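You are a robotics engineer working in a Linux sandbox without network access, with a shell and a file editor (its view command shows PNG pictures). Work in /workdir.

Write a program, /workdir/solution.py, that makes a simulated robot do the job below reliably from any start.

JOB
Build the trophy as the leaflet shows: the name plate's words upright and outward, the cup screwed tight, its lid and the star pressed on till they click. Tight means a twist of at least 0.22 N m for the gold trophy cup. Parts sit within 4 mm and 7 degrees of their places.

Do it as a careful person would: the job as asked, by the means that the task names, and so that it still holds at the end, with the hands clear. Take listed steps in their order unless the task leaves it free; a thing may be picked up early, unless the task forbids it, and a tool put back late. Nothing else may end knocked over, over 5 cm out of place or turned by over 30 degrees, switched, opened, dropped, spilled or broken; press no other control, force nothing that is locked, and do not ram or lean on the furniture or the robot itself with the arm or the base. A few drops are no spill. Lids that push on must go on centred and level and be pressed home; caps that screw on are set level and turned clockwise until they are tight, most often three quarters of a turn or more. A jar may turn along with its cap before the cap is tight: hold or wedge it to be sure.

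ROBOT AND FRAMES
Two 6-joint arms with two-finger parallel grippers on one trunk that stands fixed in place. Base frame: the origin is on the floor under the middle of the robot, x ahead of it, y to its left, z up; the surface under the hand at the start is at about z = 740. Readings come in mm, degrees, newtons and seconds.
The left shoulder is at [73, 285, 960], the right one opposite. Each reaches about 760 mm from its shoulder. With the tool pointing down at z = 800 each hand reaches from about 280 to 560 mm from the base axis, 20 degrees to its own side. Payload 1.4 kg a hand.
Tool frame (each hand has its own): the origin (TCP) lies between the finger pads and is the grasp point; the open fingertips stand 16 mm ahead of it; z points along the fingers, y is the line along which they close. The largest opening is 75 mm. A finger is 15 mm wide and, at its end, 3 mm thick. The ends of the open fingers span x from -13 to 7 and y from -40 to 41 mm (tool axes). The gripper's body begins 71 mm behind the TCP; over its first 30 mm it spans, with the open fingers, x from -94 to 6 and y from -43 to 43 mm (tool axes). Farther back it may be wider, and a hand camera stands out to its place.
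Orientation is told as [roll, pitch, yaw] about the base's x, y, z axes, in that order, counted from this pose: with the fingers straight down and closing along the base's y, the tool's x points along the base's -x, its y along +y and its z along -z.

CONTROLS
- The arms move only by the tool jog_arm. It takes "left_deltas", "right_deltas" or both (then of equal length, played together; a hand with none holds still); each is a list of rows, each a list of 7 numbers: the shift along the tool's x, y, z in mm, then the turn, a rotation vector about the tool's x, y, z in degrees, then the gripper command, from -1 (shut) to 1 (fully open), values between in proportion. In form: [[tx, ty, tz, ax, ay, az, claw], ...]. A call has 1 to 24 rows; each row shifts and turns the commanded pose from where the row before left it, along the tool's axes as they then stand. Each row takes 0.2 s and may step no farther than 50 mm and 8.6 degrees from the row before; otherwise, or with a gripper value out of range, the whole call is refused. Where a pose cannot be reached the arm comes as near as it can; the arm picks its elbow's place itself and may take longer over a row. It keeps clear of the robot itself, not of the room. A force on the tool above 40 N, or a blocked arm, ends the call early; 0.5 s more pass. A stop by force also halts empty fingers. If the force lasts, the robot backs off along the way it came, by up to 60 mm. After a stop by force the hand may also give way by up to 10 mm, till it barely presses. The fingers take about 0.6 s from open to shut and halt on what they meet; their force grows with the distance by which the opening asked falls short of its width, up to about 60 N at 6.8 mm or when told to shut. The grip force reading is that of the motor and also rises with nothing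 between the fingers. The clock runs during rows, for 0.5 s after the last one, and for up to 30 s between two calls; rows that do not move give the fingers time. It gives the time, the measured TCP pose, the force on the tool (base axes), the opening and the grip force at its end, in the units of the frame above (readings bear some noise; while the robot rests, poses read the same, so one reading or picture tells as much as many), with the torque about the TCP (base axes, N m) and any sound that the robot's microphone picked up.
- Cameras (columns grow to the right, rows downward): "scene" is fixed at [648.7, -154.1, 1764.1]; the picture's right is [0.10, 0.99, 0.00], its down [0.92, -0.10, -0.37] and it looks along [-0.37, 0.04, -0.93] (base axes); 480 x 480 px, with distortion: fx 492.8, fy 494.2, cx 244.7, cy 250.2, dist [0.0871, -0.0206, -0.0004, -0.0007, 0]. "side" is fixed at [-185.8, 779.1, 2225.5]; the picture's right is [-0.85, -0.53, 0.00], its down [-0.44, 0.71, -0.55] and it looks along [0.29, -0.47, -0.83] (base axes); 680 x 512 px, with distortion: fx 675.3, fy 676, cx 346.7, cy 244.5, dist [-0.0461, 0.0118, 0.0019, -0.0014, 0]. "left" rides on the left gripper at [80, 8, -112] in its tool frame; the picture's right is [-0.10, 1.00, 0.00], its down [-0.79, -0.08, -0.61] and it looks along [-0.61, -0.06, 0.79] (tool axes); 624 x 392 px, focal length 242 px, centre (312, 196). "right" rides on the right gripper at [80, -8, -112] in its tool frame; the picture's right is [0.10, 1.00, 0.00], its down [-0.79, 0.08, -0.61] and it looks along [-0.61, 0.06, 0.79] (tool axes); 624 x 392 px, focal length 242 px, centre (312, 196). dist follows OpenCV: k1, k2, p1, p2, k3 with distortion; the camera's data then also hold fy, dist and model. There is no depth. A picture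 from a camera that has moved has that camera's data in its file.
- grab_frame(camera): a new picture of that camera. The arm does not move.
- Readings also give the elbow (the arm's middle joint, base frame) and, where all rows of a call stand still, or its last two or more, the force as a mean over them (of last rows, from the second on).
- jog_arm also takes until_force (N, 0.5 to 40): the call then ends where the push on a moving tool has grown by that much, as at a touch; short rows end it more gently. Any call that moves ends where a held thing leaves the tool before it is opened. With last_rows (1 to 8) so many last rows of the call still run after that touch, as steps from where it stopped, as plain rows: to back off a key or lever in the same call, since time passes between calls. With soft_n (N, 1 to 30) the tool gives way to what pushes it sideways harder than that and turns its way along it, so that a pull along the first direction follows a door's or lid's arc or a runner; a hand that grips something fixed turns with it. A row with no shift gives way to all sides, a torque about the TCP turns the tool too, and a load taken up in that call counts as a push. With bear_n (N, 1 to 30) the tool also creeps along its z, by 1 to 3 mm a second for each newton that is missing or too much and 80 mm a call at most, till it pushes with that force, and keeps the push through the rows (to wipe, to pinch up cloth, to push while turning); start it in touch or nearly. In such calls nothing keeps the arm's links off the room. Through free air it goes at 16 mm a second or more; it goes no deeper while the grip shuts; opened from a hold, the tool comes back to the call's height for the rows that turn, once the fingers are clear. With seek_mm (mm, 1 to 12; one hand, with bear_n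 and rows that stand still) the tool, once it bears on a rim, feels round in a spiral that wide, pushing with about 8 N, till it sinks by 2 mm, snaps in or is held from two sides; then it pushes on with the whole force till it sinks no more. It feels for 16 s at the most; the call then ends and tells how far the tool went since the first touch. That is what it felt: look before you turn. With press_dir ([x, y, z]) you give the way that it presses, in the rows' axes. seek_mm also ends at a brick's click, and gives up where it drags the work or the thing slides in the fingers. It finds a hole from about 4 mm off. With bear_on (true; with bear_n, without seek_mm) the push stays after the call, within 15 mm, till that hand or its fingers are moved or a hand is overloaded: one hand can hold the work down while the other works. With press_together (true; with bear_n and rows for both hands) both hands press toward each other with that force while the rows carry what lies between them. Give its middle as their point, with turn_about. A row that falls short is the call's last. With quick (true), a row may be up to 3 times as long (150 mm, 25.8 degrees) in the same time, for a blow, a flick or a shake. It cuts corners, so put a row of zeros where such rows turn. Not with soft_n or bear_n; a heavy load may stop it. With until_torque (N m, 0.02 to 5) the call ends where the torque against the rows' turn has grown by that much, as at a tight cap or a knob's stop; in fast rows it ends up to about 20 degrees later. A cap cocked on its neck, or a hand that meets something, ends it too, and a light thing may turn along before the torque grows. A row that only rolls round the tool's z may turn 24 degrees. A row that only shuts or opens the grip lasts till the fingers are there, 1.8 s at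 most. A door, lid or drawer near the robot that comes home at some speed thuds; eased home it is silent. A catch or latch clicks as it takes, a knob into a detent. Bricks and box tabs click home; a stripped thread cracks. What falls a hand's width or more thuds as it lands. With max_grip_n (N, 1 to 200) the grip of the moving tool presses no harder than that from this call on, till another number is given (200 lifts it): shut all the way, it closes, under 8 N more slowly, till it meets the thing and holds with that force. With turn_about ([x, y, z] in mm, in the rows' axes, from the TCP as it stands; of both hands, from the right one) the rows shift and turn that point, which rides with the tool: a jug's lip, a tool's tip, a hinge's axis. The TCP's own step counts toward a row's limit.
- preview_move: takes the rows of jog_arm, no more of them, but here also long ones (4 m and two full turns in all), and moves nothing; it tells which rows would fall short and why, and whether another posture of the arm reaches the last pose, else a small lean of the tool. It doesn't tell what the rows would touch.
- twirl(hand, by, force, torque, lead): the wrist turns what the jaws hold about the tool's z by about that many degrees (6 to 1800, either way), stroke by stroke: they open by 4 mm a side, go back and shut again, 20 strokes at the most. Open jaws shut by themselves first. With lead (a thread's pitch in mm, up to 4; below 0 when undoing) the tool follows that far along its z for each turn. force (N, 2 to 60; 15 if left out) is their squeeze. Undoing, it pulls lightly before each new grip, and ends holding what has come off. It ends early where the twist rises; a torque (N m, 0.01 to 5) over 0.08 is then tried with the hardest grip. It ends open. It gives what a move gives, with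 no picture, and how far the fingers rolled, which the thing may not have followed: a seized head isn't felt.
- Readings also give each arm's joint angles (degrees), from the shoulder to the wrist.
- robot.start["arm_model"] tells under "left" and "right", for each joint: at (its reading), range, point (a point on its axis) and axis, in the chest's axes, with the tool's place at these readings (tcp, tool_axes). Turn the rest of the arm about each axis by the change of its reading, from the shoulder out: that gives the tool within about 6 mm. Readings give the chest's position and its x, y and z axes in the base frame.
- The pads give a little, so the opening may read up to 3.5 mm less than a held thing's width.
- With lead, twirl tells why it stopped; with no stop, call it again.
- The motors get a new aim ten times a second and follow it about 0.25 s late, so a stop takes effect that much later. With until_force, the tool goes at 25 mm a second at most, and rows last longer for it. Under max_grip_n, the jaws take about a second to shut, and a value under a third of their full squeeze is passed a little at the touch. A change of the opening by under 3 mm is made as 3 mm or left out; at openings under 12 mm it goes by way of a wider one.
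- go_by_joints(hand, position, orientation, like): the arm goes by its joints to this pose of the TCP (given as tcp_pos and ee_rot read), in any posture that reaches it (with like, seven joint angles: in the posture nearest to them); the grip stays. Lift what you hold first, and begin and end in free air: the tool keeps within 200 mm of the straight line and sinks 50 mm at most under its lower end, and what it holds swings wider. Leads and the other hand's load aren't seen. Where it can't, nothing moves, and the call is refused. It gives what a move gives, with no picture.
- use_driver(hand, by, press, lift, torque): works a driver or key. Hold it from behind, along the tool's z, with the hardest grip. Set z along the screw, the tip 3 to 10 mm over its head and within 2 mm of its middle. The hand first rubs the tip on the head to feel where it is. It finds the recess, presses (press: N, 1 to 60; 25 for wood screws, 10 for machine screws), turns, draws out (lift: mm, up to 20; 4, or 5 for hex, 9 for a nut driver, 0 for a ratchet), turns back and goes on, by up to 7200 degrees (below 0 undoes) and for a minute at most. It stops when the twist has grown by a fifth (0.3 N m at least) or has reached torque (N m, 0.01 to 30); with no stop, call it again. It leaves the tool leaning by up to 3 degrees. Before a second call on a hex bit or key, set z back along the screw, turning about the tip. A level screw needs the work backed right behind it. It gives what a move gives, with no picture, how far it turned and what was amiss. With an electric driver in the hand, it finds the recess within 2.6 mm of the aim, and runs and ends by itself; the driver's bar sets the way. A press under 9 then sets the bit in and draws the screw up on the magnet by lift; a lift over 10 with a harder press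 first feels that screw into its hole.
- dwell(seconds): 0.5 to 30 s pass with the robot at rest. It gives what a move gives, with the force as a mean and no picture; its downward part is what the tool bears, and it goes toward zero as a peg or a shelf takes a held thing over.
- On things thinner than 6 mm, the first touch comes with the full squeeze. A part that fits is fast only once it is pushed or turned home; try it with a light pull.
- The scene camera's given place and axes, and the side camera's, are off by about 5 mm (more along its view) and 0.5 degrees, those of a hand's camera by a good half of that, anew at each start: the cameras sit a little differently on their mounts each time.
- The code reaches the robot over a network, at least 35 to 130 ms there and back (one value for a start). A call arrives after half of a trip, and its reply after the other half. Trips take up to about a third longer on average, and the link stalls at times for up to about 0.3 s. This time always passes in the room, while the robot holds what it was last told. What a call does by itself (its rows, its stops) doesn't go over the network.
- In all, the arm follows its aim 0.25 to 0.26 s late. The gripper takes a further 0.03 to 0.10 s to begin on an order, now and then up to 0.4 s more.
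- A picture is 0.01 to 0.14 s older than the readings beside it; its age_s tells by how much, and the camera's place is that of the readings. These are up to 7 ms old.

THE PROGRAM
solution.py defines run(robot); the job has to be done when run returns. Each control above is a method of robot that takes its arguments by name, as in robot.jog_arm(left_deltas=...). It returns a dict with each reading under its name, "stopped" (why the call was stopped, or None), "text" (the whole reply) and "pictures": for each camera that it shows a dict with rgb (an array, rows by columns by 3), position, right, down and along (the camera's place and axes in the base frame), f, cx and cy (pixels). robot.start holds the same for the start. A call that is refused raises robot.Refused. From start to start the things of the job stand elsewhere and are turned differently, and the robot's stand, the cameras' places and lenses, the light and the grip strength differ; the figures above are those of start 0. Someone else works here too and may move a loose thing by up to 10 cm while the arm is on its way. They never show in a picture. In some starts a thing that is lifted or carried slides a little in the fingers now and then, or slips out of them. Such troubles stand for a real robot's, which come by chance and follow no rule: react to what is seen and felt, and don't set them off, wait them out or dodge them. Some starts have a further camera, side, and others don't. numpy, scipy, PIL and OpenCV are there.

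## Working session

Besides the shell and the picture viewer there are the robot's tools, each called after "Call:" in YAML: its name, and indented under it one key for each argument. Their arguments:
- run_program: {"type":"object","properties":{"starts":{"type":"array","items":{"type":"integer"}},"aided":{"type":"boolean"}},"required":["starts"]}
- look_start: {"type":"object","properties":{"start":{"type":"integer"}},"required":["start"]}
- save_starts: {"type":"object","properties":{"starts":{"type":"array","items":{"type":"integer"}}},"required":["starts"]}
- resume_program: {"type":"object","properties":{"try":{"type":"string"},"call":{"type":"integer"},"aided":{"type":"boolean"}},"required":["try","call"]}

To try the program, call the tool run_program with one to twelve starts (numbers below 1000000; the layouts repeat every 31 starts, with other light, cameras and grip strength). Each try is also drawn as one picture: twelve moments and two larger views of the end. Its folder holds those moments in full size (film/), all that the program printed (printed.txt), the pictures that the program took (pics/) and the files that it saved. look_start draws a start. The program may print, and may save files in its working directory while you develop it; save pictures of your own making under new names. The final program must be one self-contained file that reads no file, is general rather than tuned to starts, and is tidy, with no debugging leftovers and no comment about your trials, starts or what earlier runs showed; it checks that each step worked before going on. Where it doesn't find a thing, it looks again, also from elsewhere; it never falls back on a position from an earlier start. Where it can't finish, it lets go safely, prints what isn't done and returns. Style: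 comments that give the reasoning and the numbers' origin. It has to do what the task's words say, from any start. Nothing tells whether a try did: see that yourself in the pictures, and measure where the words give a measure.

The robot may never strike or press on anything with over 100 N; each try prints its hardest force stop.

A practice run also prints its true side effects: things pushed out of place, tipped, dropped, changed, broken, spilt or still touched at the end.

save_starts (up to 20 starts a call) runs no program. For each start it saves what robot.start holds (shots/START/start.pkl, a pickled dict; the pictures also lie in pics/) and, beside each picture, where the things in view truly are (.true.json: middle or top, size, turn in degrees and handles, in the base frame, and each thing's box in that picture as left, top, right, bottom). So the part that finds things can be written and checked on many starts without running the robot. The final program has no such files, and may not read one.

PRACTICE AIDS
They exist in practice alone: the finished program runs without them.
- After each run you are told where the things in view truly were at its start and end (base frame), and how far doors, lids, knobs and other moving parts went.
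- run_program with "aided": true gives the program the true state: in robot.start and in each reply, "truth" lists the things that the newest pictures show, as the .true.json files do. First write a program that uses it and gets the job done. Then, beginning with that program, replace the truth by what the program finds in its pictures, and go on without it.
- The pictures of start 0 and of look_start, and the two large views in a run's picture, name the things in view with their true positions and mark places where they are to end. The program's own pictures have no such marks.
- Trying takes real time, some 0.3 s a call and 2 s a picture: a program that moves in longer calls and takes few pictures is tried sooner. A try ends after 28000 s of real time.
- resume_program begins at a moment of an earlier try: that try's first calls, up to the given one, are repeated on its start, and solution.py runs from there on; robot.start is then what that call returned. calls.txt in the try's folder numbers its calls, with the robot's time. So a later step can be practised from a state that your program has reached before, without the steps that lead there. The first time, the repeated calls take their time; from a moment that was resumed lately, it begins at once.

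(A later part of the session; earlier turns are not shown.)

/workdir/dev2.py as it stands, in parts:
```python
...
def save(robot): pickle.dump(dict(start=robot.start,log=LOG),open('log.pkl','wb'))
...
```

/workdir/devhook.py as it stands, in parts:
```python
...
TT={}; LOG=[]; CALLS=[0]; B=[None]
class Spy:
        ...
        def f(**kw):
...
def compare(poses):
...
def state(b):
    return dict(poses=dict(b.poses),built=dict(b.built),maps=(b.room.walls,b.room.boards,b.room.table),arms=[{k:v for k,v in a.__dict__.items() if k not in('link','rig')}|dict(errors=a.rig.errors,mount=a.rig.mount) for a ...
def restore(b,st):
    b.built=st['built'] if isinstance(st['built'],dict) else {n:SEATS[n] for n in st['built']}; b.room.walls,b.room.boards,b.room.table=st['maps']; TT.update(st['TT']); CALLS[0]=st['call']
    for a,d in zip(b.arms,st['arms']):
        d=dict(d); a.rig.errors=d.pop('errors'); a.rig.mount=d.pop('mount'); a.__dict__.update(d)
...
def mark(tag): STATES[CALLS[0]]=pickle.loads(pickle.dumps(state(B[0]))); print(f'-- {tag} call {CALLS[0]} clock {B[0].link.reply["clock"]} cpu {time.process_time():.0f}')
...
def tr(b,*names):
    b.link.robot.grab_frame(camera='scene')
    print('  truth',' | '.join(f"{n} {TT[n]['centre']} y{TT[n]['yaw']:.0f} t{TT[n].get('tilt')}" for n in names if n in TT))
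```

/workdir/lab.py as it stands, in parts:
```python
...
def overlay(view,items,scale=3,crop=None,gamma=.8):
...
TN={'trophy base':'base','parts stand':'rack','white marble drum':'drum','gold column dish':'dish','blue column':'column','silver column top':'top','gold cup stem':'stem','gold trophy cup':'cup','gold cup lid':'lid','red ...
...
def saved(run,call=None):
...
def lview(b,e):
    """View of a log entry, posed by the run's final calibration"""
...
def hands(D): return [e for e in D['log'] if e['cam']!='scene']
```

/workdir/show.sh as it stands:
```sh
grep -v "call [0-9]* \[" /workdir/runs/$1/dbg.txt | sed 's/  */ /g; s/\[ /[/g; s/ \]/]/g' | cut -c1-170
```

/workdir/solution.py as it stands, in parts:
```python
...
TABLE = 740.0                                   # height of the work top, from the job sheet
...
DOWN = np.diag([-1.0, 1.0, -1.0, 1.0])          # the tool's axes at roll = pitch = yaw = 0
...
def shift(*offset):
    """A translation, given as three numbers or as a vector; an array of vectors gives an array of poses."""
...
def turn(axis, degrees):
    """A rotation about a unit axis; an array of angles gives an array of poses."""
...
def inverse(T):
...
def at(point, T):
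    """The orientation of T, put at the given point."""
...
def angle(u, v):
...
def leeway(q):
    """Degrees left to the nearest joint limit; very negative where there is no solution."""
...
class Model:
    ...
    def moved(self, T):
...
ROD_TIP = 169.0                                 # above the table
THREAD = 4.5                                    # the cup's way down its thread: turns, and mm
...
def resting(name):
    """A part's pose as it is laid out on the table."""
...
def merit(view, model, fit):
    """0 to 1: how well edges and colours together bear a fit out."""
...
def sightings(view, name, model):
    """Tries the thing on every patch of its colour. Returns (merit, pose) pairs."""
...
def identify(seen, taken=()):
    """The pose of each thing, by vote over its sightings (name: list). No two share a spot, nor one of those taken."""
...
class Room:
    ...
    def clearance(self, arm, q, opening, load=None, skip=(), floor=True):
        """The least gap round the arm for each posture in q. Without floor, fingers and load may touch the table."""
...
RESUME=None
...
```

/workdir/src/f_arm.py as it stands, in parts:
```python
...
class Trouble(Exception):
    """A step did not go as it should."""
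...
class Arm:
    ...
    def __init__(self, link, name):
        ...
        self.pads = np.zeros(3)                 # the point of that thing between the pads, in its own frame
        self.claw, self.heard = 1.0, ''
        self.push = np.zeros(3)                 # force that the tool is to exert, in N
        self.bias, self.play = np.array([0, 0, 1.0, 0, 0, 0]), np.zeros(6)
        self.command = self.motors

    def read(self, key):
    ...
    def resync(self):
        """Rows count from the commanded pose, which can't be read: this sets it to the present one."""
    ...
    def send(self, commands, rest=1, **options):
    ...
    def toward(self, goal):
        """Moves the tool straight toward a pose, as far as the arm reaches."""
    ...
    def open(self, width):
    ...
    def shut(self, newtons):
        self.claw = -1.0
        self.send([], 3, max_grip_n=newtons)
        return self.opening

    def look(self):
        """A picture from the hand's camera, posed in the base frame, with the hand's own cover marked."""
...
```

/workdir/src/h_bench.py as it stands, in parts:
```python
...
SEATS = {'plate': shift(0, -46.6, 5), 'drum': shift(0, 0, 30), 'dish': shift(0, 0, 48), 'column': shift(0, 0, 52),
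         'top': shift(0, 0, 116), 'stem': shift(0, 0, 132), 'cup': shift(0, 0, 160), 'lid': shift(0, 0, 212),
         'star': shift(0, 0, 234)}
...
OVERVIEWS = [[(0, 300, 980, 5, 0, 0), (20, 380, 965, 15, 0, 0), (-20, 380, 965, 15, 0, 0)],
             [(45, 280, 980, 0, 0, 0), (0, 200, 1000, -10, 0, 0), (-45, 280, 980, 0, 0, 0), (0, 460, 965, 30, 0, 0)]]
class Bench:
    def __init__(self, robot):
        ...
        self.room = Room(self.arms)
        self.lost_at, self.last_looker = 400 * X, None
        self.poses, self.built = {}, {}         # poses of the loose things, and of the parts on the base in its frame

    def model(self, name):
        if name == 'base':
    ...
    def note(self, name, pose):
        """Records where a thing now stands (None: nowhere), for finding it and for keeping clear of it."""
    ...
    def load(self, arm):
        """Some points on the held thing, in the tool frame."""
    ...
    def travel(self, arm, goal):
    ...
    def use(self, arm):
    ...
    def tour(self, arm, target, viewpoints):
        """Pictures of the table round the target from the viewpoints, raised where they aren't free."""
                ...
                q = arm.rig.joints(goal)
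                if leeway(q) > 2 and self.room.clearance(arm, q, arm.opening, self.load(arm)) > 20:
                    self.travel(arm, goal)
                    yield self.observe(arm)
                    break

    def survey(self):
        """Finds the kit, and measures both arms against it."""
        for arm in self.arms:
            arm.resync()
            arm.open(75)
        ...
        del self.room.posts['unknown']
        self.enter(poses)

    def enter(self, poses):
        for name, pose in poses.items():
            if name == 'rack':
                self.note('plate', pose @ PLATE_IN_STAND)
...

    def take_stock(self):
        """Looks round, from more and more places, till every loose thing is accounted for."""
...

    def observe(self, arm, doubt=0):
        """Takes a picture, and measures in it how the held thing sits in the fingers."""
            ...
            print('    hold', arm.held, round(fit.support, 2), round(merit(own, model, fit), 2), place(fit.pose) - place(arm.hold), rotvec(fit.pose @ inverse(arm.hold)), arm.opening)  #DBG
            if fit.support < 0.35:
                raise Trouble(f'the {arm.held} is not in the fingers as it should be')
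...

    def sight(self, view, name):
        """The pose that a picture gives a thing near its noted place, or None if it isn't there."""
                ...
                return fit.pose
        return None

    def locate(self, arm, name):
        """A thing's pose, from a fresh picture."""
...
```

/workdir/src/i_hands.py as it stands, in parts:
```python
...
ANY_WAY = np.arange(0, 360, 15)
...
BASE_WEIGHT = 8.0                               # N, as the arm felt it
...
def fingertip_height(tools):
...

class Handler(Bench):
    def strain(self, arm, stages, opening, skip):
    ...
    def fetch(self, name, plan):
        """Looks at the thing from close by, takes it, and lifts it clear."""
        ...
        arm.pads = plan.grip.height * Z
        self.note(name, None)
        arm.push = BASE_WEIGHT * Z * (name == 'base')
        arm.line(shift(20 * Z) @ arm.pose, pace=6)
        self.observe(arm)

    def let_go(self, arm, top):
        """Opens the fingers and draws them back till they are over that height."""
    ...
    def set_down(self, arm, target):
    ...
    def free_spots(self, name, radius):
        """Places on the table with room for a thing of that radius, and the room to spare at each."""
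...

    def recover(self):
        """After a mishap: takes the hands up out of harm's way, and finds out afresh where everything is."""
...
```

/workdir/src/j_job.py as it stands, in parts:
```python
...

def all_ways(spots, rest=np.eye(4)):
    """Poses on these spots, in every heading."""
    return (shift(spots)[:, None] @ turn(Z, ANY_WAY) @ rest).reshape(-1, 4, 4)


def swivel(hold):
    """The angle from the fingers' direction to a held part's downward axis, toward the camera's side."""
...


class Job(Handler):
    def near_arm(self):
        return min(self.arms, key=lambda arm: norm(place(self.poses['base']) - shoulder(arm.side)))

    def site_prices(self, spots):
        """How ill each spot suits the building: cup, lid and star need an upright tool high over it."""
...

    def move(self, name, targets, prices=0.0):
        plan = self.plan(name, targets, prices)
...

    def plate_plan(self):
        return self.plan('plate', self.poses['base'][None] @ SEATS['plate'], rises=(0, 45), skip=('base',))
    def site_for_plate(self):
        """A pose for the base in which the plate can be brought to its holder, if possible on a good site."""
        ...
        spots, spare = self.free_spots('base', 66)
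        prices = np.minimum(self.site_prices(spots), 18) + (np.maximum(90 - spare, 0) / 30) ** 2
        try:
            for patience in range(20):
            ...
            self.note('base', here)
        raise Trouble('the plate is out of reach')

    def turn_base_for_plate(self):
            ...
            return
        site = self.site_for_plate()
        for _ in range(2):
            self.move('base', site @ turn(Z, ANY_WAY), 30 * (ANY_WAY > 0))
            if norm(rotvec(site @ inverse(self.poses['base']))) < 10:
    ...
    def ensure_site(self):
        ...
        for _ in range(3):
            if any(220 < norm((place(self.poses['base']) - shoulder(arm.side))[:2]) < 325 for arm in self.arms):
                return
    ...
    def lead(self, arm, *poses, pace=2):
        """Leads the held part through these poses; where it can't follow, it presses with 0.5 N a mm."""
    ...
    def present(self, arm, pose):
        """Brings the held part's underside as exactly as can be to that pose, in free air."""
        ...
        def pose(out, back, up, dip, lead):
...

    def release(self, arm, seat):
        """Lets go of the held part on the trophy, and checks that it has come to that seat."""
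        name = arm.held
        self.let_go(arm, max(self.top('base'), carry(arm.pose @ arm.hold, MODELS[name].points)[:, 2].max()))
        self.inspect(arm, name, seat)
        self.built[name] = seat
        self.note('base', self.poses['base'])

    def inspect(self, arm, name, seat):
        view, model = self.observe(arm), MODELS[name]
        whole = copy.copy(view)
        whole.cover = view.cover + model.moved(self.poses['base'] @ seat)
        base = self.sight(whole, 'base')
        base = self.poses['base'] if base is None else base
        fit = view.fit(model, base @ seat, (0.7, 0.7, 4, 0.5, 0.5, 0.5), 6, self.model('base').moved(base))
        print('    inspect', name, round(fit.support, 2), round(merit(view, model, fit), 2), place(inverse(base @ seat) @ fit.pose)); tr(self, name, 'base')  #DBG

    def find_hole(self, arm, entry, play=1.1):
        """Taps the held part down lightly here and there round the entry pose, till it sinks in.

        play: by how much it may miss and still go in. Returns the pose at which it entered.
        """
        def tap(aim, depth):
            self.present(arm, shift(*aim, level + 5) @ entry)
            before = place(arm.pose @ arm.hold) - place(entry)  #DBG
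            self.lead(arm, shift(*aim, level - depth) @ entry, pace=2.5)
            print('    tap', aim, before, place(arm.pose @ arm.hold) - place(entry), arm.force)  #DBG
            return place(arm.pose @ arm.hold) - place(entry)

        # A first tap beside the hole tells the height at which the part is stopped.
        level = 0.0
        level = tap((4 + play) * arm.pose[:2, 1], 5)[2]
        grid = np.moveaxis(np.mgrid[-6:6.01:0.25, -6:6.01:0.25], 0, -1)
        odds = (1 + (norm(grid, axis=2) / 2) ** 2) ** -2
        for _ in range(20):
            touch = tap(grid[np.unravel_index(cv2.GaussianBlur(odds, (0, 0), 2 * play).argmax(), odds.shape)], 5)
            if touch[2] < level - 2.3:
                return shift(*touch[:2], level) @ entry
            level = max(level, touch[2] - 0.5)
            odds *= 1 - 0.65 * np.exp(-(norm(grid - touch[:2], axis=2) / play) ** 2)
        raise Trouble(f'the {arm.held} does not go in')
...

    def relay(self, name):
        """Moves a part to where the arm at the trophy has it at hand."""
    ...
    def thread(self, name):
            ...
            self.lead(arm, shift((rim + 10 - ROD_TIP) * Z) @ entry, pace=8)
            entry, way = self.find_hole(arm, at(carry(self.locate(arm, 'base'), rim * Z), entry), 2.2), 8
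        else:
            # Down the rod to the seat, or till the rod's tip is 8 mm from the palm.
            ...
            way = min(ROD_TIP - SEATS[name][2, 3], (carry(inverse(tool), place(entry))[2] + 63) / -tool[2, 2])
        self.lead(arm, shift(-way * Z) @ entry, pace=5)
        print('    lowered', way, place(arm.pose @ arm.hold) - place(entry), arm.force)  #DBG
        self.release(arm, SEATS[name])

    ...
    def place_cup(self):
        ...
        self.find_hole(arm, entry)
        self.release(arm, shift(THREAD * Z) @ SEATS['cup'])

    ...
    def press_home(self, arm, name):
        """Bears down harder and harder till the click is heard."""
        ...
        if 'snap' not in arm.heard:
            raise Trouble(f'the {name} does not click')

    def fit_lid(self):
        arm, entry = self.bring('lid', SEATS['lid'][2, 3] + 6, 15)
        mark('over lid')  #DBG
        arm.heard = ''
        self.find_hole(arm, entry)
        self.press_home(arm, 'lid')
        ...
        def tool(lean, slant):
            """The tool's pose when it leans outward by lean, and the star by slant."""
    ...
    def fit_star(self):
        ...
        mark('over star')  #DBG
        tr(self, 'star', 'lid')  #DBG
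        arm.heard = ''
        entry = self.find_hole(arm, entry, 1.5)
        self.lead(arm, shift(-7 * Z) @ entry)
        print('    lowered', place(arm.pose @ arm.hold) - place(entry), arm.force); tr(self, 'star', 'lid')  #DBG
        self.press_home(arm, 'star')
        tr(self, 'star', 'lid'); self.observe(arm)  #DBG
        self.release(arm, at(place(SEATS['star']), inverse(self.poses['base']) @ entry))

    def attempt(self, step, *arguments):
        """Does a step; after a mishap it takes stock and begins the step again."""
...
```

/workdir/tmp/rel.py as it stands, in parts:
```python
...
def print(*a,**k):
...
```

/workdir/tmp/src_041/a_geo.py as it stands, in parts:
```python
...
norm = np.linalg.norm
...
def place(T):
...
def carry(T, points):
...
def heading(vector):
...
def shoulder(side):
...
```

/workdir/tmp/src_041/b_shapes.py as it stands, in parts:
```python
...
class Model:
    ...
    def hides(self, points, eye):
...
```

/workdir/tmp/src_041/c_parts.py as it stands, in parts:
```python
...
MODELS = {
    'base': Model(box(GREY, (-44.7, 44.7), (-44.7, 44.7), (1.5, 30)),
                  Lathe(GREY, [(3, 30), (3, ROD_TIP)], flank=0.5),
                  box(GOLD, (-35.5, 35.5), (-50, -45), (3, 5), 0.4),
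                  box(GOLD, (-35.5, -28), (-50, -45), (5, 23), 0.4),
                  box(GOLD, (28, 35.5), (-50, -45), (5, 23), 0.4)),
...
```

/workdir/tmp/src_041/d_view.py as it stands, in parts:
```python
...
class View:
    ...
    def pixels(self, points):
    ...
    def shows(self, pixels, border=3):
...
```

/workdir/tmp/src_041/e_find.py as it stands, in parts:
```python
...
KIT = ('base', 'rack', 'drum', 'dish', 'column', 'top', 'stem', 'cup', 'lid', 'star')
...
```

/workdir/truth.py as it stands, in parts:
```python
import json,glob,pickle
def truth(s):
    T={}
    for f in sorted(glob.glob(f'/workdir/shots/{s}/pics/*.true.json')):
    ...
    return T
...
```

```bash
cd /workdir; cat > tmp/slotpic.py <<'E'
exec(open('/workdir/lab.py').read())
b,D=saved('041_start8'); ims=[]
P=b.poses['stand']; c=[]
for e in hands(D):
    if e['call']>110 and e['held']!='plate' and 'plate' in e['built']:
        v=lview(b,e); uv=v.pixels(carry(P,[-10,0,14]))
        if v.shows(uv,30) and not v.cover.hides(carry(P,[[-25,0,14]]),place(v.pose)).any(): c.append((norm(place(v.pose)-place(P)),e['call'],v,uv))
c.sort(key=lambda t:t[0])
for d,call,v,uv in c[:2]:
    print(d,call); ims.append(overlay(v,[(MODELS['stand'],P)],5,(uv[0],uv[1],70)))
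from PIL import Image
Image.fromarray(np.hstack(ims)).save('/workdir/tmp/o.png')
E
python tmp/slotpic.py; ./show.sh 041_start1 | grep -vE "sight|^ " | tail -22 | cut -c1-150
```

```text
294.3385489680639 352
380.2693075051152 407
[125] hold plate 0.73 0.59 [-0.57 -0.07 0.21] [0.05 -0.15 0.02] 1.7
[125] Mishap: the plate is out of reach.
[125] insert_plate>turn_base_for_plate>site_for_plate
[137] stock ['dish'] {}
[141] hold plate 0.91 0.52 [0.14 0.03 0.04] [-0.05 -0.27 -0.02] 1.7
[143] hold plate 0.75 0.6 [-0.54 -0.04 0.21] [0.06 -0.09 0.03] 1.7
[143] Mishap: the plate is out of reach.
[143] insert_plate>turn_base_for_plate>site_for_plate
[155] stock ['dish'] {}
[159] hold plate 0.72 0.6 [2.55 -1.97 0.74] [0.12 0.1 0.05] 1.7
[161] hold plate 0.69 0.58 [-1.08 1.92 0.22] [0.04 -0.05 0.02] 1.7
[161] Mishap: the plate is out of reach.
[161] insert_plate>turn_base_for_plate>site_for_plate
[173] stock ['dish'] {}
[177] hold plate 0.91 0.53 [-0.06 0.09 -0.13] [-0.1 -0.07 -0.05] 1.7
[179] hold plate 0.64 0.55 [-0.73 -0.04 0.14] [0.03 0.1 0.01] 1.7
[179] Mishap: the plate is out of reach.
[179] insert_plate>turn_base_for_plate>site_for_plate
[179] Traceback (most recent call last):
<run_path>.Trouble: too many mishaps

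[179] experiment>attempt Trouble('too many mishaps')
```

View /workdir/tmp/o.png

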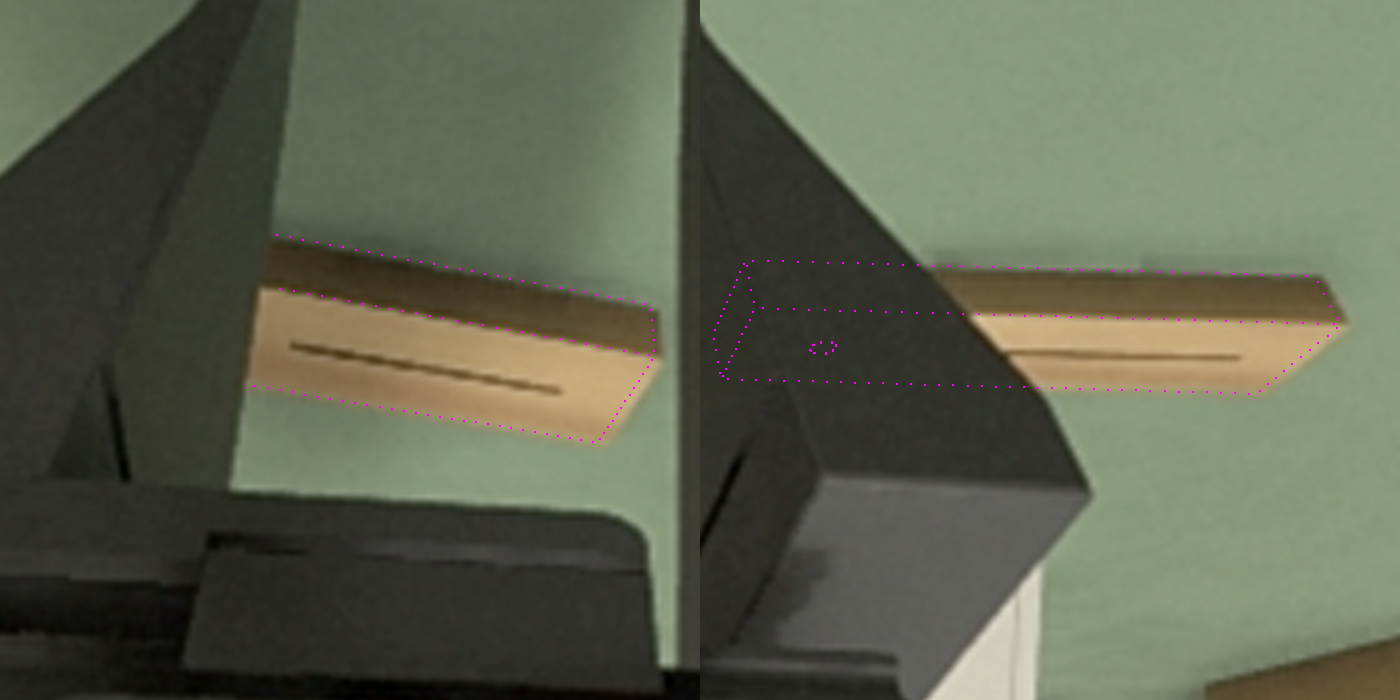

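```bash
cd /workdir; ./show.sh 041_start1 | grep -E "move|--|Mishap|stock|truth" | head -12 | cut -c1-150; python - <<'E'
exec(open('/workdir/lab.py').read())
b,D=saved('041_start1')
for c in D['states']:
    P=D['states'][c]['poses']['base']; print(c,place(P),heading(P[:3,0]))
print({k:place(v)[:2].round() for k,v in b.poses.items()}, heading(b.poses['base'][:3,0]))
for a in b.arms:
    print(a.name,a.held,None if a.hold is None else (swivel(a.hold),a.hold[:3,0]),norm((place(b.poses['base'])-shoulder(a.side))[:2]))
for s in range(31):
    T={TN[k]:v for k,v in truth(s).items() if k in TN}
    d=lambda n:[int(norm(np.array(T[n]['centre'][:2])-shoulder(x)[:2])) for x in (1,-1)]
    print(s,'base',[int(x) for x in T['base']['centre'][:2]],d('base'),'plate',d('plate'),end=' | ' if s%2==0 else '\n')
E
```

```text
[55] -- survey call 55 clock 105.6 cpu 44
[55] move base left 2.2 [340. 360. 740.] 0.0 15.000000000000002
[77] -- base call 77 clock 173.9 cpu 46
[89] -- hover call 89 clock 197.1 cpu 46
[90] Mishap: the base is not where it was.
[101] stock ['base', 'dish'] {'base': array([412.34, 346.53, 740.])}
[107] Mishap: the plate is out of reach.
[119] stock ['dish'] {}
[125] Mishap: the plate is out of reach.
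[137] stock ['dish'] {}
[143] Mishap: the plate is out of reach.
[155] stock ['dish'] {}
55 [ 229.71 -147.74  740.  ] 44.10629654121577
77 [343.02 360.85 740.  ] 0.814559297619461
89 [343.02 360.85 740.  ] 0.814559297619461
{'stand': array([495.,  37.]), 'drum': array([293.,  13.]), 'column': array([490., -99.]), 'top': array([ 370., -157.]), 'stem': array([297., 176.]), 'cup': array([ 375., -300.]), 'lid': array([ 483., -215.]), 'star': array([482., 184.]), 'dish': array([ 237., -320.]), 'base': array([416., 359.])} 3.493201726834588
left plate (np.float64(-21.14926271628187), array([-0.93, -0.  , -0.36])) 361.05518799629493
right None None 749.4150858627711
0 base [336, -165] [540, 307] plate [454, 569] | 1 base [224, -150] [478, 222] plate [507, 566]
2 base [352, -35] [444, 394] plate [482, 575] | 3 base [511, 77] [503, 587] plate [640, 699]
4 base [280, -112] [467, 289] plate [418, 599] | 5 base [628, 55] [618, 669] plate [560, 777]
6 base [512, -230] [696, 457] plate [599, 550] | 7 base [500, -76] [578, 493] plate [701, 721]
8 base [316, -122] [493, 311] plate [599, 601] | 9 base [412, 34] [441, 485] plate [664, 679]
10 base [545, -64] [606, 539] plate [585, 754] | 11 base [351, -21] [433, 403] plate [408, 666]
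12 base [529, -82] [604, 517] plate [532, 689] | 13 base [587, 61] [578, 638] plate [518, 762]
14 base [456, -114] [572, 437] plate [446, 582] | 15 base [409, -252] [653, 352] plate [569, 581]
16 base [575, 62] [567, 629] plate [361, 608] | 17 base [477, 128] [451, 597] plate [626, 713]
18 base [387, 2] [442, 445] plate [499, 758] | 19 base [495, -37] [550, 508] plate [522, 705]
20 base [541, -21] [578, 556] plate [385, 596] | 21 base [410, -79] [515, 413] plate [600, 685]
22 base [458, 76] [456, 547] plate [740, 644] | 23 base [436, -9] [486, 475] plate [464, 675]
24 base [494, -16] [536, 518] plate [523, 686] | 25 base [405, 18] [445, 469] plate [559, 701]
26 base [504, 24] [522, 549] plate [601, 738] | 27 base [433, -155] [588, 400] plate [584, 681]
28 base [315, -37] [422, 366] plate [362, 702] | 29 base [476, -185] [638, 431] plate [525, 678]
30 base [498, -108] [598, 478] plate [560, 790] | 
```

```bash
cd /workdir; python - <<'E'
def edit(f):
    global s,F
    F=f; s=open(f).read()
def sub(a,b):
    global s
    assert s.count(a)==1,(a,s.count(a)); s=s.replace(a,b); open(F,'w').write(s)
def span(a,b,new):
    global s
    i=s.index(a); j=s.index(b,i) if b else len(s); s=s[:i]+new+s[j:]; open(F,'w').write(s)

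edit('src/h_bench.py')
sub("""        self.lost_at, self.last_looker = 400 * X, None
""","""        self.lost_at = 400 * X                  # where a thing last left the fingers unbidden
""")
sub("""                if leeway(q) > 2 and self.room.clearance(arm, q, arm.opening, self.load(arm)) > 20:
                    self.travel(arm, goal)
                    yield self.observe(arm)
                    break
""","""                if leeway(q) > 2 and self.room.clearance(arm, q, arm.opening, self.load(arm)) > 20:
                    try:
                        self.travel(arm, goal)
                    except Trouble as trouble:
                        print(f'A viewpoint is left out: {trouble}.')
                    else:
                        yield self.observe(arm)
                    break
""")
span("    def take_stock(self):","    def observe(",'''    def lookouts(self, doubtful):
        """Tours that may show the things in the list, which shrinks meanwhile: (arm, target, viewpoints)."""
        for viewpoints, rank in ((OVERVIEWS[0], 0), (OVERVIEWS[0], 1), (OVERVIEWS[1], 0), (OVERVIEWS[1], 1)):
            done = []
            for name in list(doubtful):
                target = place(self.poses[name]) if name in self.poses else self.lost_at
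                arm = sorted(self.arms, key=lambda arm: norm(target - shoulder(arm.side)) + 400 * bool(arm.held))[rank]
                bearing = heading(target - shoulder(arm.side))
                if name in doubtful and not any(other is arm and abs(bearing - earlier) < 25 for other, earlier in done):
                    done.append((arm, bearing))
                    yield arm, target, viewpoints

    def take_stock(self):
        """Looks round, from more and more places, till every loose thing is accounted for."""
        settled = [*self.built, *(arm.held for arm in self.arms)]
        doubtful = [name for name in ('base', *SEATS, 'stand') if name not in settled]
        seen, views = {}, []
        # A thing that has been moved may be anywhere within 100 mm of where it was.
        self.room.posts['unknown'] = [(x, y, radius + 100, top) for name in (*doubtful, 'rod')
                                      for x, y, radius, top in self.room.posts.get(name, ())]
        try:
            for arm, target, viewpoints in self.lookouts(doubtful):
                self.use(arm)
                for view in self.tour(arm, target, viewpoints):
                    views.append(view)
                    doubtful[:] = [name for name in doubtful if not self.confirm(view, name)]
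                    if not doubtful:
                        return
                racked = {'stand', 'plate'} <= set(doubtful) and 'plate' in self.poses
                sought = [name for name in doubtful if not (racked and name in ('stand', 'plate'))] + ['rack'] * racked
                for name, view in itertools.product(sought, views):
                    if (name, view) not in seen:
                        seen[name, view] = sightings(view, name, self.model(name))
                found = identify({name: sum((seen[name, view] for view in views), []) for name in sought},
                                 [carry(T, MODELS[name].middle)[:2] for name, T in self.poses.items() if name not in doubtful])
                print('    stock', doubtful, {n: place(T) for n, T in found.items()})  #DBG
                self.enter(found)
                found = [*found, *['stand', 'plate'] * ('rack' in found)]
                doubtful[:] = [name for name in doubtful if name not in found]
        finally:
            del self.room.posts['unknown']
        if set(doubtful) - {'stand'}:
            raise Trouble(f'not to be found: {", ".join(doubtful)}')

    def confirm(self, view, name):
        """Whether a picture shows a thing where it was noted or, if it is astray, on its seat in the trophy."""
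        if name in self.poses:
            return self.sight(view, name) is not None
        if not self.seated(view, name, self.seat(name)):
            return False
        if name in ('lid', 'star') and name not in self.clicked:
            self.note(name, self.poses['base'] @ self.seat(name))
        else:
            self.build(name, self.seat(name))
        return True

    @staticmethod
    def seat(name):
        """Where a part comes to rest when it is put on; the cup then stands on its thread."""
        return shift(THREAD * (name == 'cup') * Z) @ SEATS[name]

    def build(self, name, seat):
        self.built[name] = seat
        self.note('base', self.poses['base'])

    def seated(self, view, name, seat):
        """Whether a picture shows the part on that seat, within the 4 mm that are allowed."""
        model, whole = MODELS[name], copy.copy(view)
        whole.cover = view.cover + model.moved(self.poses['base'] @ seat)
        base = self.sight(whole, 'base')
        base = self.poses['base'] if base is None else base
        fit = view.fit(model, base @ seat, (0.7, 0.7, 4, 0.5, 0.5, 0.5), 6, self.model('base').moved(base))
        print('    seated', name, round(fit.support, 2), round(merit(view, model, fit), 2), place(inverse(base @ seat) @ fit.pose))  #DBG
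        return fit.support > 0.55 and merit(view, model, fit) > 0.3 and abs(place(inverse(base @ seat) @ fit.pose)[2] - 1) < 4

''')
sub("""        self.poses, self.built = {}, {}         # poses of the loose things, and of the parts on the base in its frame
""","""        self.poses, self.built = {}, {}         # poses of the loose things, and of the parts on the base in its frame
        self.clicked = set()                    # the parts that were heard to click home
""")
sub("if fit.support < 0.35:","if fit.support < (0.25 if arm.held == 'base' else 0.4):")

edit('src/i_hands.py')
span("    def recover(self):",None,'''    def put_away(self, arm):
        """Sets the held thing down on the nearest free spot."""
        name = arm.held
        spots, spare = self.free_spots(name, 66 if name == 'base' else 32)
        prices = norm((spots - place(arm.pose))[:, :2], axis=1) / 50 + (np.maximum(60 - spare, 0) / 20) ** 2
        self.move(name, all_ways(spots, resting(name)), np.repeat(prices, len(ANY_WAY)))

    def move(self, name, targets, prices=0.0):
        plan = self.plan(name, targets, prices)
        if plan is None:
            raise Trouble(f'there is no way to move the {name}')
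        print('  move', name, plan.arm.name, round(plan.cost, 1), place(plan.target), heading(plan.target[:3, 0]), angle(plan.tool[:3, 2], -Z))  #DBG
        self.fetch(name, plan)
        self.set_down(plan.arm, plan.target)

    def retreat(self, arm):
        """Takes a hand up out of harm's way, with what it still holds."""
        arm.resync()
        if arm.held and abs(arm.opening - arm.width) > min(0.5 * arm.width, 5):
            self.lost_at = place(arm.pose)
            arm.open(75)
        if arm.held == 'base':
            arm.push = BASE_WEIGHT * Z
            return self.put_away(arm)
        if not arm.held and arm.claw < 1:
            self.let_go(arm, TABLE)
        lowest = carry(arm.pose, self.load(arm))[:, 2].min() if arm.held else fingertip_height(arm.pose)
        over = self.top('base') if norm((place(arm.pose) - place(self.poses.get('base', DOWN)))[:2]) < 60 else TABLE + ROD_TIP
        if lowest < over + 20:
            arm.toward(shift((over + 25 - lowest) * Z) @ arm.pose)
        if not arm.held:
            arm.open(75)

    def recover(self):
        """After a mishap: finds out afresh where everything is."""
        for arm in self.arms:
            self.retreat(arm)
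        self.take_stock()
''')
sub("""class Handler(Bench):""","""def all_ways(spots, rest=np.eye(4)):
    \"\"\"Poses on these spots, in every heading.\"\"\"
    return (shift(spots)[:, None] @ turn(Z, ANY_WAY) @ rest).reshape(-1, 4, 4)


class Handler(Bench):""")
sub("""        self.note(name, None)
        arm.push = BASE""","""        self.note(name, None)
        self.lost_at = place(pose)
        arm.push = BASE""")
edit('src/f_arm.py')
sub("""        self.send([], 3, max_grip_n=newtons)
        return self.opening
""","""        self.send([], 3, max_grip_n=newtons)
        self.width = self.opening
        return self.width
""")
sub("""        self.claw, self.heard = 1.0, ''
""","""        self.claw, self.heard = 1.0, ''
        self.width = 0.0                        # the opening at which the jaws last came to a halt
""")

edit('src/j_job.py')
span("def all_ways(","def swivel(","")
span("    def move(self, name","    def plate_plan(","")
span("    def release(self, arm, seat):","    def relay(",'''    def release(self, arm, seat):
        """Lets go of the held part on the trophy, and checks that it has come to that seat."""
        name, self.lost_at = arm.held, place(self.poses['base'])
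        self.let_go(arm, max(self.top('base'), carry(arm.pose @ arm.hold, MODELS[name].points)[:, 2].max()))
        if not self.seated(self.observe(arm), name, seat):
            raise Trouble(f'the {name} is not seen on its seat')
        self.build(name, seat)
        tr(self, name, 'base')  #DBG

    def find_hole(self, arm, entry, play=1.1):
        """Taps the held part down lightly here and there round the entry pose, till it sinks in.

        play: by how much it may miss and still go in. Returns the pose at which it entered.
        """
        def offset():
            return place(arm.pose @ arm.hold) - place(entry)

        def tap(aim, level):
            self.present(arm, shift(*aim, level + 4.5) @ entry)
            before = offset()
            self.lead(arm, shift(*aim, level - 4.5) @ entry, pace=2.5)
            print('    tap', aim, before, offset(), arm.force)  #DBG
            return before, offset()

        # A first tap beside the hole tells the height at which the part is stopped.
        level = tap(5 * arm.pose[:2, 1], 0)[1][2] - 0.5
        # The pictures are mostly right within 1.5 mm, but at times 3 mm off.
        grid = np.moveaxis(np.mgrid[-6:6.01:0.25, -6:6.01:0.25], 0, -1)
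        odds, drift = (1 + (norm(grid, axis=2) / 2.2) ** 2) ** -1.5, np.zeros(2)
        for _ in range(24):
            aim = grid[np.unravel_index(cv2.GaussianBlur(odds, (0, 0), 2 * play).argmax(), odds.shape)] - drift
            before, touch = tap(aim, level)
            middle = (before + touch)[:2] / 2
            if touch[2] < level - 1.3:
                self.lead(arm, shift(*middle, level - 7) @ entry)
                print('    deeper', offset(), arm.force)  #DBG
                if offset()[2] < level - 3:
                    return shift(*middle, level) @ entry
            level += 0.4 * (touch[2] - level)
            drift += 0.3 * (touch[:2] - aim - drift)
            for spot in (middle, touch[:2]):
                odds *= 1 - 0.5 * np.exp(-(norm(grid - spot, axis=2) / play) ** 2)
        raise Trouble(f'the {arm.held} does not go in')

    def lower(self, arm, entry, way):
        """Leads the held part that far down from the entry pose, in stages, and works it past what it catches on."""
        def depth():
            return (place(entry) - place(arm.pose @ arm.hold))[2]

        while depth() < way - 3.2:
            goal = min(depth() + np.clip(depth(), 7, 16), way)
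            for aside in np.array([(0, 0), (1, 0), (-1, 0), (0, 1), (0, -1), (2, 2), (-2, -2), (2, -2), (-2, 2)]) * 1.5:
                self.lead(arm, shift(*aside, -goal - 1) @ entry, pace=5)
                print('    lower', aside, goal, place(arm.pose @ arm.hold) - place(entry), arm.force)  #DBG
                if depth() > goal - 3.2:
                    break
            else:
                raise Trouble(f'the {arm.held} is caught on the way down')

    def bring(self, name, height, lean, spins=ANY_WAY):
        """Fetches a part, by way of a nearer spot if need be, and holds it over the trophy."""
        for _ in range(4):
            # Farther out than 430 mm an arm stops too unsurely to find a hole.
            arms = [arm for arm in self.arms if arm is self.near_arm() or self.radius(arm) < 430]
            entries = self.poses['base'] @ shift(height * Z) @ turn(Z, np.array(spins))
            plan = self.plan(name, entries, rises=(0, 25, -10), skip=('base', 'rod'), lean=lean, arms=arms)
            if plan:
                break
            self.relay(name)
        else:
            raise Trouble(f'the {name} cannot be brought to the trophy')
        arm = plan.arm
        print('  bring', name, arm.name, round(plan.cost, 1), round(angle(plan.tool[:3, 2], -Z)), round(self.radius(arm)))  #DBG
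        self.fetch(name, plan)
        self.travel(arm, shift(25 * Z) @ plan.target @ inverse(arm.hold))
        entry = inverse(self.poses['base']) @ plan.target
        self.present(arm, shift(10 * Z) @ self.over(arm, entry))
        return arm, self.over(arm, entry)

    def over(self, arm, entry):
        """A pose given in the base's frame, placed by a fresh picture of the trophy."""
        point = carry(self.locate(arm, 'base'), place(entry))
        return at(point, self.poses['base'] @ entry)

''')
sub("""        return min(self.arms, key=lambda arm: norm(place(self.poses['base']) - shoulder(arm.side)))
""","""        return min(self.arms, key=self.radius)

    def radius(self, arm):
        return norm((place(self.poses['base']) - shoulder(arm.side))[:2])
""")
sub("if any(220 < norm((place(self.poses['base']) - shoulder(arm.side))[:2]) < 325 for arm in self.arms):","if 220 < self.radius(self.near_arm()) < 345:")
sub("""            entry, way = self.find_hole(arm, at(carry(self.locate(arm, 'base'), rim * Z), entry), 2.2), 8
""","""            entry, way = self.find_hole(arm, at(carry(self.locate(arm, 'base'), rim * Z), entry), 1.3), 8
""")
sub("""        self.lead(arm, shift(-way * Z) @ entry, pace=5)
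        print('    lowered', way, place(arm.pose @ arm.hold) - place(entry), arm.force)  #DBG
""","""        self.lower(arm, entry, way)
""")
sub("self.release(arm, shift(THREAD * Z) @ SEATS['cup'])","self.release(arm, self.seat('cup'))")
sub("""            raise Trouble(f'the {name} does not click')
""","""            raise Trouble(f'the {name} does not click')
        self.clicked.add(name)
""")
sub("""        self.lead(arm, shift(-7 * Z) @ entry)
        print('    lowered', place(arm.pose @ arm.hold) - place(entry), arm.force); tr(self, 'star', 'lid')  #DBG
        self.press_home(arm, 'star')
        tr(self, 'star', 'lid'); self.observe(arm)  #DBG
""","""        self.press_home(arm, 'star')
""")
sub("""        tr(self, 'star', 'lid')  #DBG
        arm.heard = ''
""","""        arm.heard = ''
""")
sub("""        prices = np.minimum(self.site_prices(spots), 18) + (np.maximum(90 - spare, 0) / 30) ** 2
""","""        # Should the base be shifted while one hand holds the plate, the other has to be able to reach it.
        farthest = np.max([norm((spots - shoulder(arm.side))[:, :2], axis=1) for arm in self.arms], 0)
        prices = np.minimum(self.site_prices(spots), 12) + (np.maximum(90 - spare, 0) / 30) ** 2 + \\
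            np.minimum((np.maximum(farthest - 520, 0) / 25) ** 2, 20)
""")
sub("""        raise Trouble('the plate is out of reach')
""","""        return None
""")
sub("""        site = self.site_for_plate()
        for _ in range(2):
""","""        site = self.site_for_plate()
        for _ in range(0 if site is None else 2):
""")
span("    def attempt(self, step",None,'''    def attempt(self, part, step, *arguments):
        """Does a step; after a mishap it takes stock and, unless its part is in place by then, begins again."""
        for tries in range(8):
            try:
                if tries and self.poses:
                    self.recover()
                if part not in self.built:
                    step(*arguments)
                return
            except (Trouble, self.link.robot.Refused) as trouble:
                print(f'Mishap: {trouble}.')
                print(' ' + '>'.join(f.name for f in traceback.extract_tb(sys.exc_info()[2])[1:])); tr(self, *TT); mark('mishap')  #DBG
        raise Trouble('too many mishaps')

    def steps(self):
        """What the leaflet asks, in its order: (what is then done, the part that it adds, the step, its arguments)."""
        return [('kit found', None, self.survey),
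                ('name plate put in', 'plate', self.insert_plate),
                ('base within reach', None, self.ensure_site),
                *((f'{name} put on', name, self.thread, name) for name in ('drum', 'dish', 'column', 'top', 'stem')),
                ('cup put on', 'cup', self.place_cup),
                ('cup screwed tight', None, self.screw_cup),
                ('lid pressed on', 'lid', self.fit_lid),
                ('star pressed on', 'star', self.fit_star)]

    def stand_clear(self):
        """Sets down whatever is still held, and takes both hands away."""
        for arm in self.arms:
            for action in (self.retreat, lambda arm: arm.held and self.put_away(arm), self.park):
                try:
                    action(arm)
                except (Trouble, self.link.robot.Refused) as trouble:
                    print(f'Mishap: {trouble}.')
''')
E
cat > src/z_run.py <<'E'


def run(robot):
    job = Job(robot)
    steps = job.steps()
    try:
        while steps:
            job.attempt(*steps[0][1:])
            print(f'Done: {steps.pop(0)[0]}.')
    except Trouble as trouble:
        print(f'Giving up, {trouble}. Not done: {"; ".join(step[0] for step in steps)}.')
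    finally:
        job.stand_clear()
E
cat > x7.py <<'E'
def experiment(b):
    done={'kit found':bool(RESUME),'base within reach':'drum' in b.built,'cup screwed tight':'cup' in b.built and b.built['cup'][2,3]<161}
    try:
        if RESUME and RECOVER: b.recover()
        for what,*step in b.steps():
            if done.get(what) or step[0] in b.built: continue
            b.attempt(*step); mark(what)
            if what=='kit found': compare(b.poses)
            if what==STOP: return
        print('ALL DONE')
    finally:
        if not STOP: b.stand_clear(); tr(b,'base','plate','cup','lid','star')
E
cat > build.py <<'E'
# build.py EXPERIMENT [RUN CALL] [NAME=VALUE ...] -> dev solution ; build.py final
import sys,glob,pickle,re
src=''.join(open(f).read() for f in sorted(glob.glob('/workdir/src/[a-y]_*.py')))
opts=[a for a in sys.argv if '=' in a]; argv=[a for a in sys.argv if '=' not in a]
if argv[1]=='final':
    src=''.join(l for l in (src+open('/workdir/src/z_run.py').read()).splitlines(True) if not l.rstrip().endswith('#DBG'))
else:
    st=pickle.dumps(pickle.load(open(f'/workdir/runs/{argv[2]}/log.pkl','rb'))['states'][int(argv[3])]) if len(argv)>2 else None
    src+=open('/workdir/devhook.py').read()+f'RESUME={st!r}\nSTOP=RECOVER=None\n'+''.join(o+'\n' for o in opts)+open(argv[1]).read()
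compile(src,'solution.py','exec'); open('/workdir/solution.py','w').write(src)
E
python - <<'E'
s=open('/workdir/devhook.py').read()
s=s.replace("return dict(poses=dict(b.poses),built=dict(b.built),","return dict(poses=dict(b.poses),built=dict(b.built),clicked=set(b.clicked),lost=b.lost_at,")
s=s.replace("CALLS[0]=st['call']\n","CALLS[0]=st['call']; b.clicked=st.get('clicked',set()); b.lost_at=st.get('lost',b.lost_at)\n")
s=s.replace("    b.link.robot.grab_frame(camera='scene')\n    print('  truth'","    if not TT: return\n    b.link.robot.grab_frame(camera='scene')\n    print('  truth'")
open('/workdir/devhook.py','w').write(s)
E
grep -n "tr(self" src/*.py | cut -c1-140; python build.py final && python -m pyflakes solution.py 2>/dev/null | head; python build.py x7.py; grep -c . solution.py
```

```text
src/f_arm.py:18:        self.reply = getattr(self.robot, control)(**arguments)
src/j_job.py:109:        print('    corner', reached(), arm.force); tr(self, 'plate', 'base')  #DBG
src/j_job.py:111:        print('    both', reached(), arm.force); tr(self, 'plate', 'base')  #DBG
src/j_job.py:116:        print('    home', reached(), arm.force); tr(self, 'plate', 'base')  #DBG
src/j_job.py:142:        tr(self, name, 'base')  #DBG
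src/j_job.py:289:            tr(self, 'cup', 'base')  #DBG
src/j_job.py:333:            print('  faced', degrees, len(tools), turner.read('torque')); tr(self, 'base', 'cup', 'lid')  #DBG
src/j_job.py:386:        print('    pressed', peg, swivel(arm.hold), carry(arm.hold, arm.pads), arm.hold[:3, 0], arm.force); tr(self, 'star'
src/j_job.py:390:        print('    swung', pads, arm.force); tr(self, 'star')  #DBG
src/j_job.py:392:        print('    trimmed', carry(inverse(frame) @ arm.pose @ arm.hold, arm.pads), arm.force); tr(self, 'star')  #DBG
src/j_job.py:397:        print('    swivel', swivel(arm.hold), carry(arm.hold, arm.pads), arm.hold[:3, 0], arm.opening); tr(self, 'star')  #
src/j_job.py:422:                print(' ' + '>'.join(f.name for f in traceback.extract_tb(sys.exc_info()[2])[1:])); tr(self, *TT); mark('mi
1779
```

```bash
cd /workdir; cat > ed.py <<'E'
class Ed:
    def __init__(s,f): s.f='/workdir/src/'+f if '/' not in f else f; s.s=open(s.f).read()
    def save(s): open(s.f,'w').write(s.s)
    def sub(s,a,b):
        assert s.s.count(a)==1,(a,s.s.count(a)); s.s=s.s.replace(a,b); s.save()
    def span(s,a,b,new):
        i=s.s.index(a); j=s.s.index(b,i) if b else len(s.s); s.s=s.s[:i]+new+s.s[j:]; s.save()
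E
python - <<'E'
from ed import Ed
e=Ed('h_bench.py')
e.sub("""        if not self.seated(view, name, self.seat(name)):
            return False
""","""        due = next(part for part in SEATS if part not in self.built)
        if name != due or 'base' not in self.poses or not self.seated(view, name, self.seat(name)):
            return False
""")
e.sub("""        self.enter(poses)

    def enter""","""        self.enter(poses)
        if len(poses) < len(KIT):
            self.take_stock()

    def enter""")
e.sub("""racked = {'stand', 'plate'} <= set(doubtful) and 'plate' in self.poses""","""racked = {'stand', 'plate'} <= set(doubtful) and ('plate' in self.poses) == ('stand' in self.poses)""")
e=Ed('j_job.py')
e.s=e.s.replace("arm.force); tr(self, 'plate', 'base')  #DBG","arm.force)  #DBG").replace("            tr(self, 'cup', 'base')  #DBG\n","").replace("; tr(self, 'star')  #DBG","  #DBG").replace("; tr(self, 'base', 'cup', 'lid')  #DBG","  #DBG").replace("        tr(self, name, 'base')  #DBG\n","")
e.save()
E
cat > summ.py <<'E'
import sys,glob,re
for d in sorted(sum((glob.glob(f'/workdir/runs/{p}_start*') for p in sys.argv[1:]),[]),key=lambda d:(d.split('_start')[0],int(d.split('start')[1]))):
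    L=open(d+'/dbg.txt').read().split('\n'); out=[]; taps=low=0
    for l in L:
        m=re.match(r'\[(\d+)\] (.*)',l)
        if not m: continue
        c,t=m.groups(); w=t.split()
        if not w: continue
        if w[0]=='tap': taps+=1
        elif w[0]=='lower' and not re.match(r'\s*lower \[-?0\. +-?0\.\]',t): low+=1
        elif w[0]=='move': out.append(f'mv-{w[1]}{w[2][0]}')
        elif w[0]=='before': taps+=1
        elif w[0]=='Mishap:': out.append(f'\n   !{c} {t[8:90]}')
        elif t.startswith('A view'): out.append('noview')
        elif w[0]=='--' and w[1] not in('over','base','hover','fetched','righted','mishap'):
            out.append(f"{w[1] if w[1]!='cup' or w[2]!='screwed' else 'screw'}@{c}"+(f'/{taps}t' if taps else '')+(f'/{low}w' if low else '')); taps=low=0
        elif 'ALL DONE' in t or 'Error' in t or 'Giving' in t: out.append(t[:150])
    print(d.split('/')[-1],' '.join(out))
E
python build.py x7.py; python summ.py 041
```

```text
041_start0 survey@55 mv-baser name@106/1t drum@140/4t dish@168/2t column@232/12t top@262/2t stem@292/2t cup@333/5t screw@491 lid@524/2t mv-starl mv-starl 
   !575 the fingers did not close on the star as they should. mv-starl 
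   !615 the left arm stopped: stopped in row 3 (left hand): the held thing left the tool;  
   !636 the fingers did not close on the star as they should. 
   !747 the star does not go in. 
   !759 the left arm stopped: stopped in row 5 (left hand): the held thing left the tool;  
   !779 there is no way to move the star.
041_start1 survey@55 mv-basel 
   !90 the base is not where it was. 
   !107 the plate is out of reach. 
   !125 the plate is out of reach. 
   !143 the plate is out of reach. 
   !161 the plate is out of reach. 
   !179 the plate is out of reach.
041_start2 survey@55 name@89/1t mv-baser mv-druml 
   !219 the drum does not go in. 
   !236 the left arm stopped: left hand out of reach, approached as far as the arm can. 
   !254 the left arm stopped: left hand out of reach, approached as far as the arm can. 
   !272 the left arm stopped: left hand out of reach, approached as far as the arm can. 
   !290 the left arm stopped: left hand out of reach, approached as far as the arm can. 
   !308 the left arm stopped: left hand out of reach, approached as far as the arm can.
041_start8 survey@55 mv-baser name@108/1t drum@144/3t dish@172/2t 
   !263 the column does not go in. mv-columnl column@318/24t top@349/2t 
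   !374 the right arm stopped: stopped in row 8 (right hand): the force on the tool passed stem@397/4t cup@442/8t screw@596 lid@646/6t 
   !657 the fingers did not close on the star as they should. star@731/9t 
   !742 the fingers did not close on the star as they should. 
   !758 the fingers did not close on the star as they should. 
   !776 the fingers did not close on the star as they should. 
   !792 the fingers did not close on the star as they should. 
   !809 the fingers did not close on the star as they should. 
   !827 the fingers did not close on the star as they should.
```

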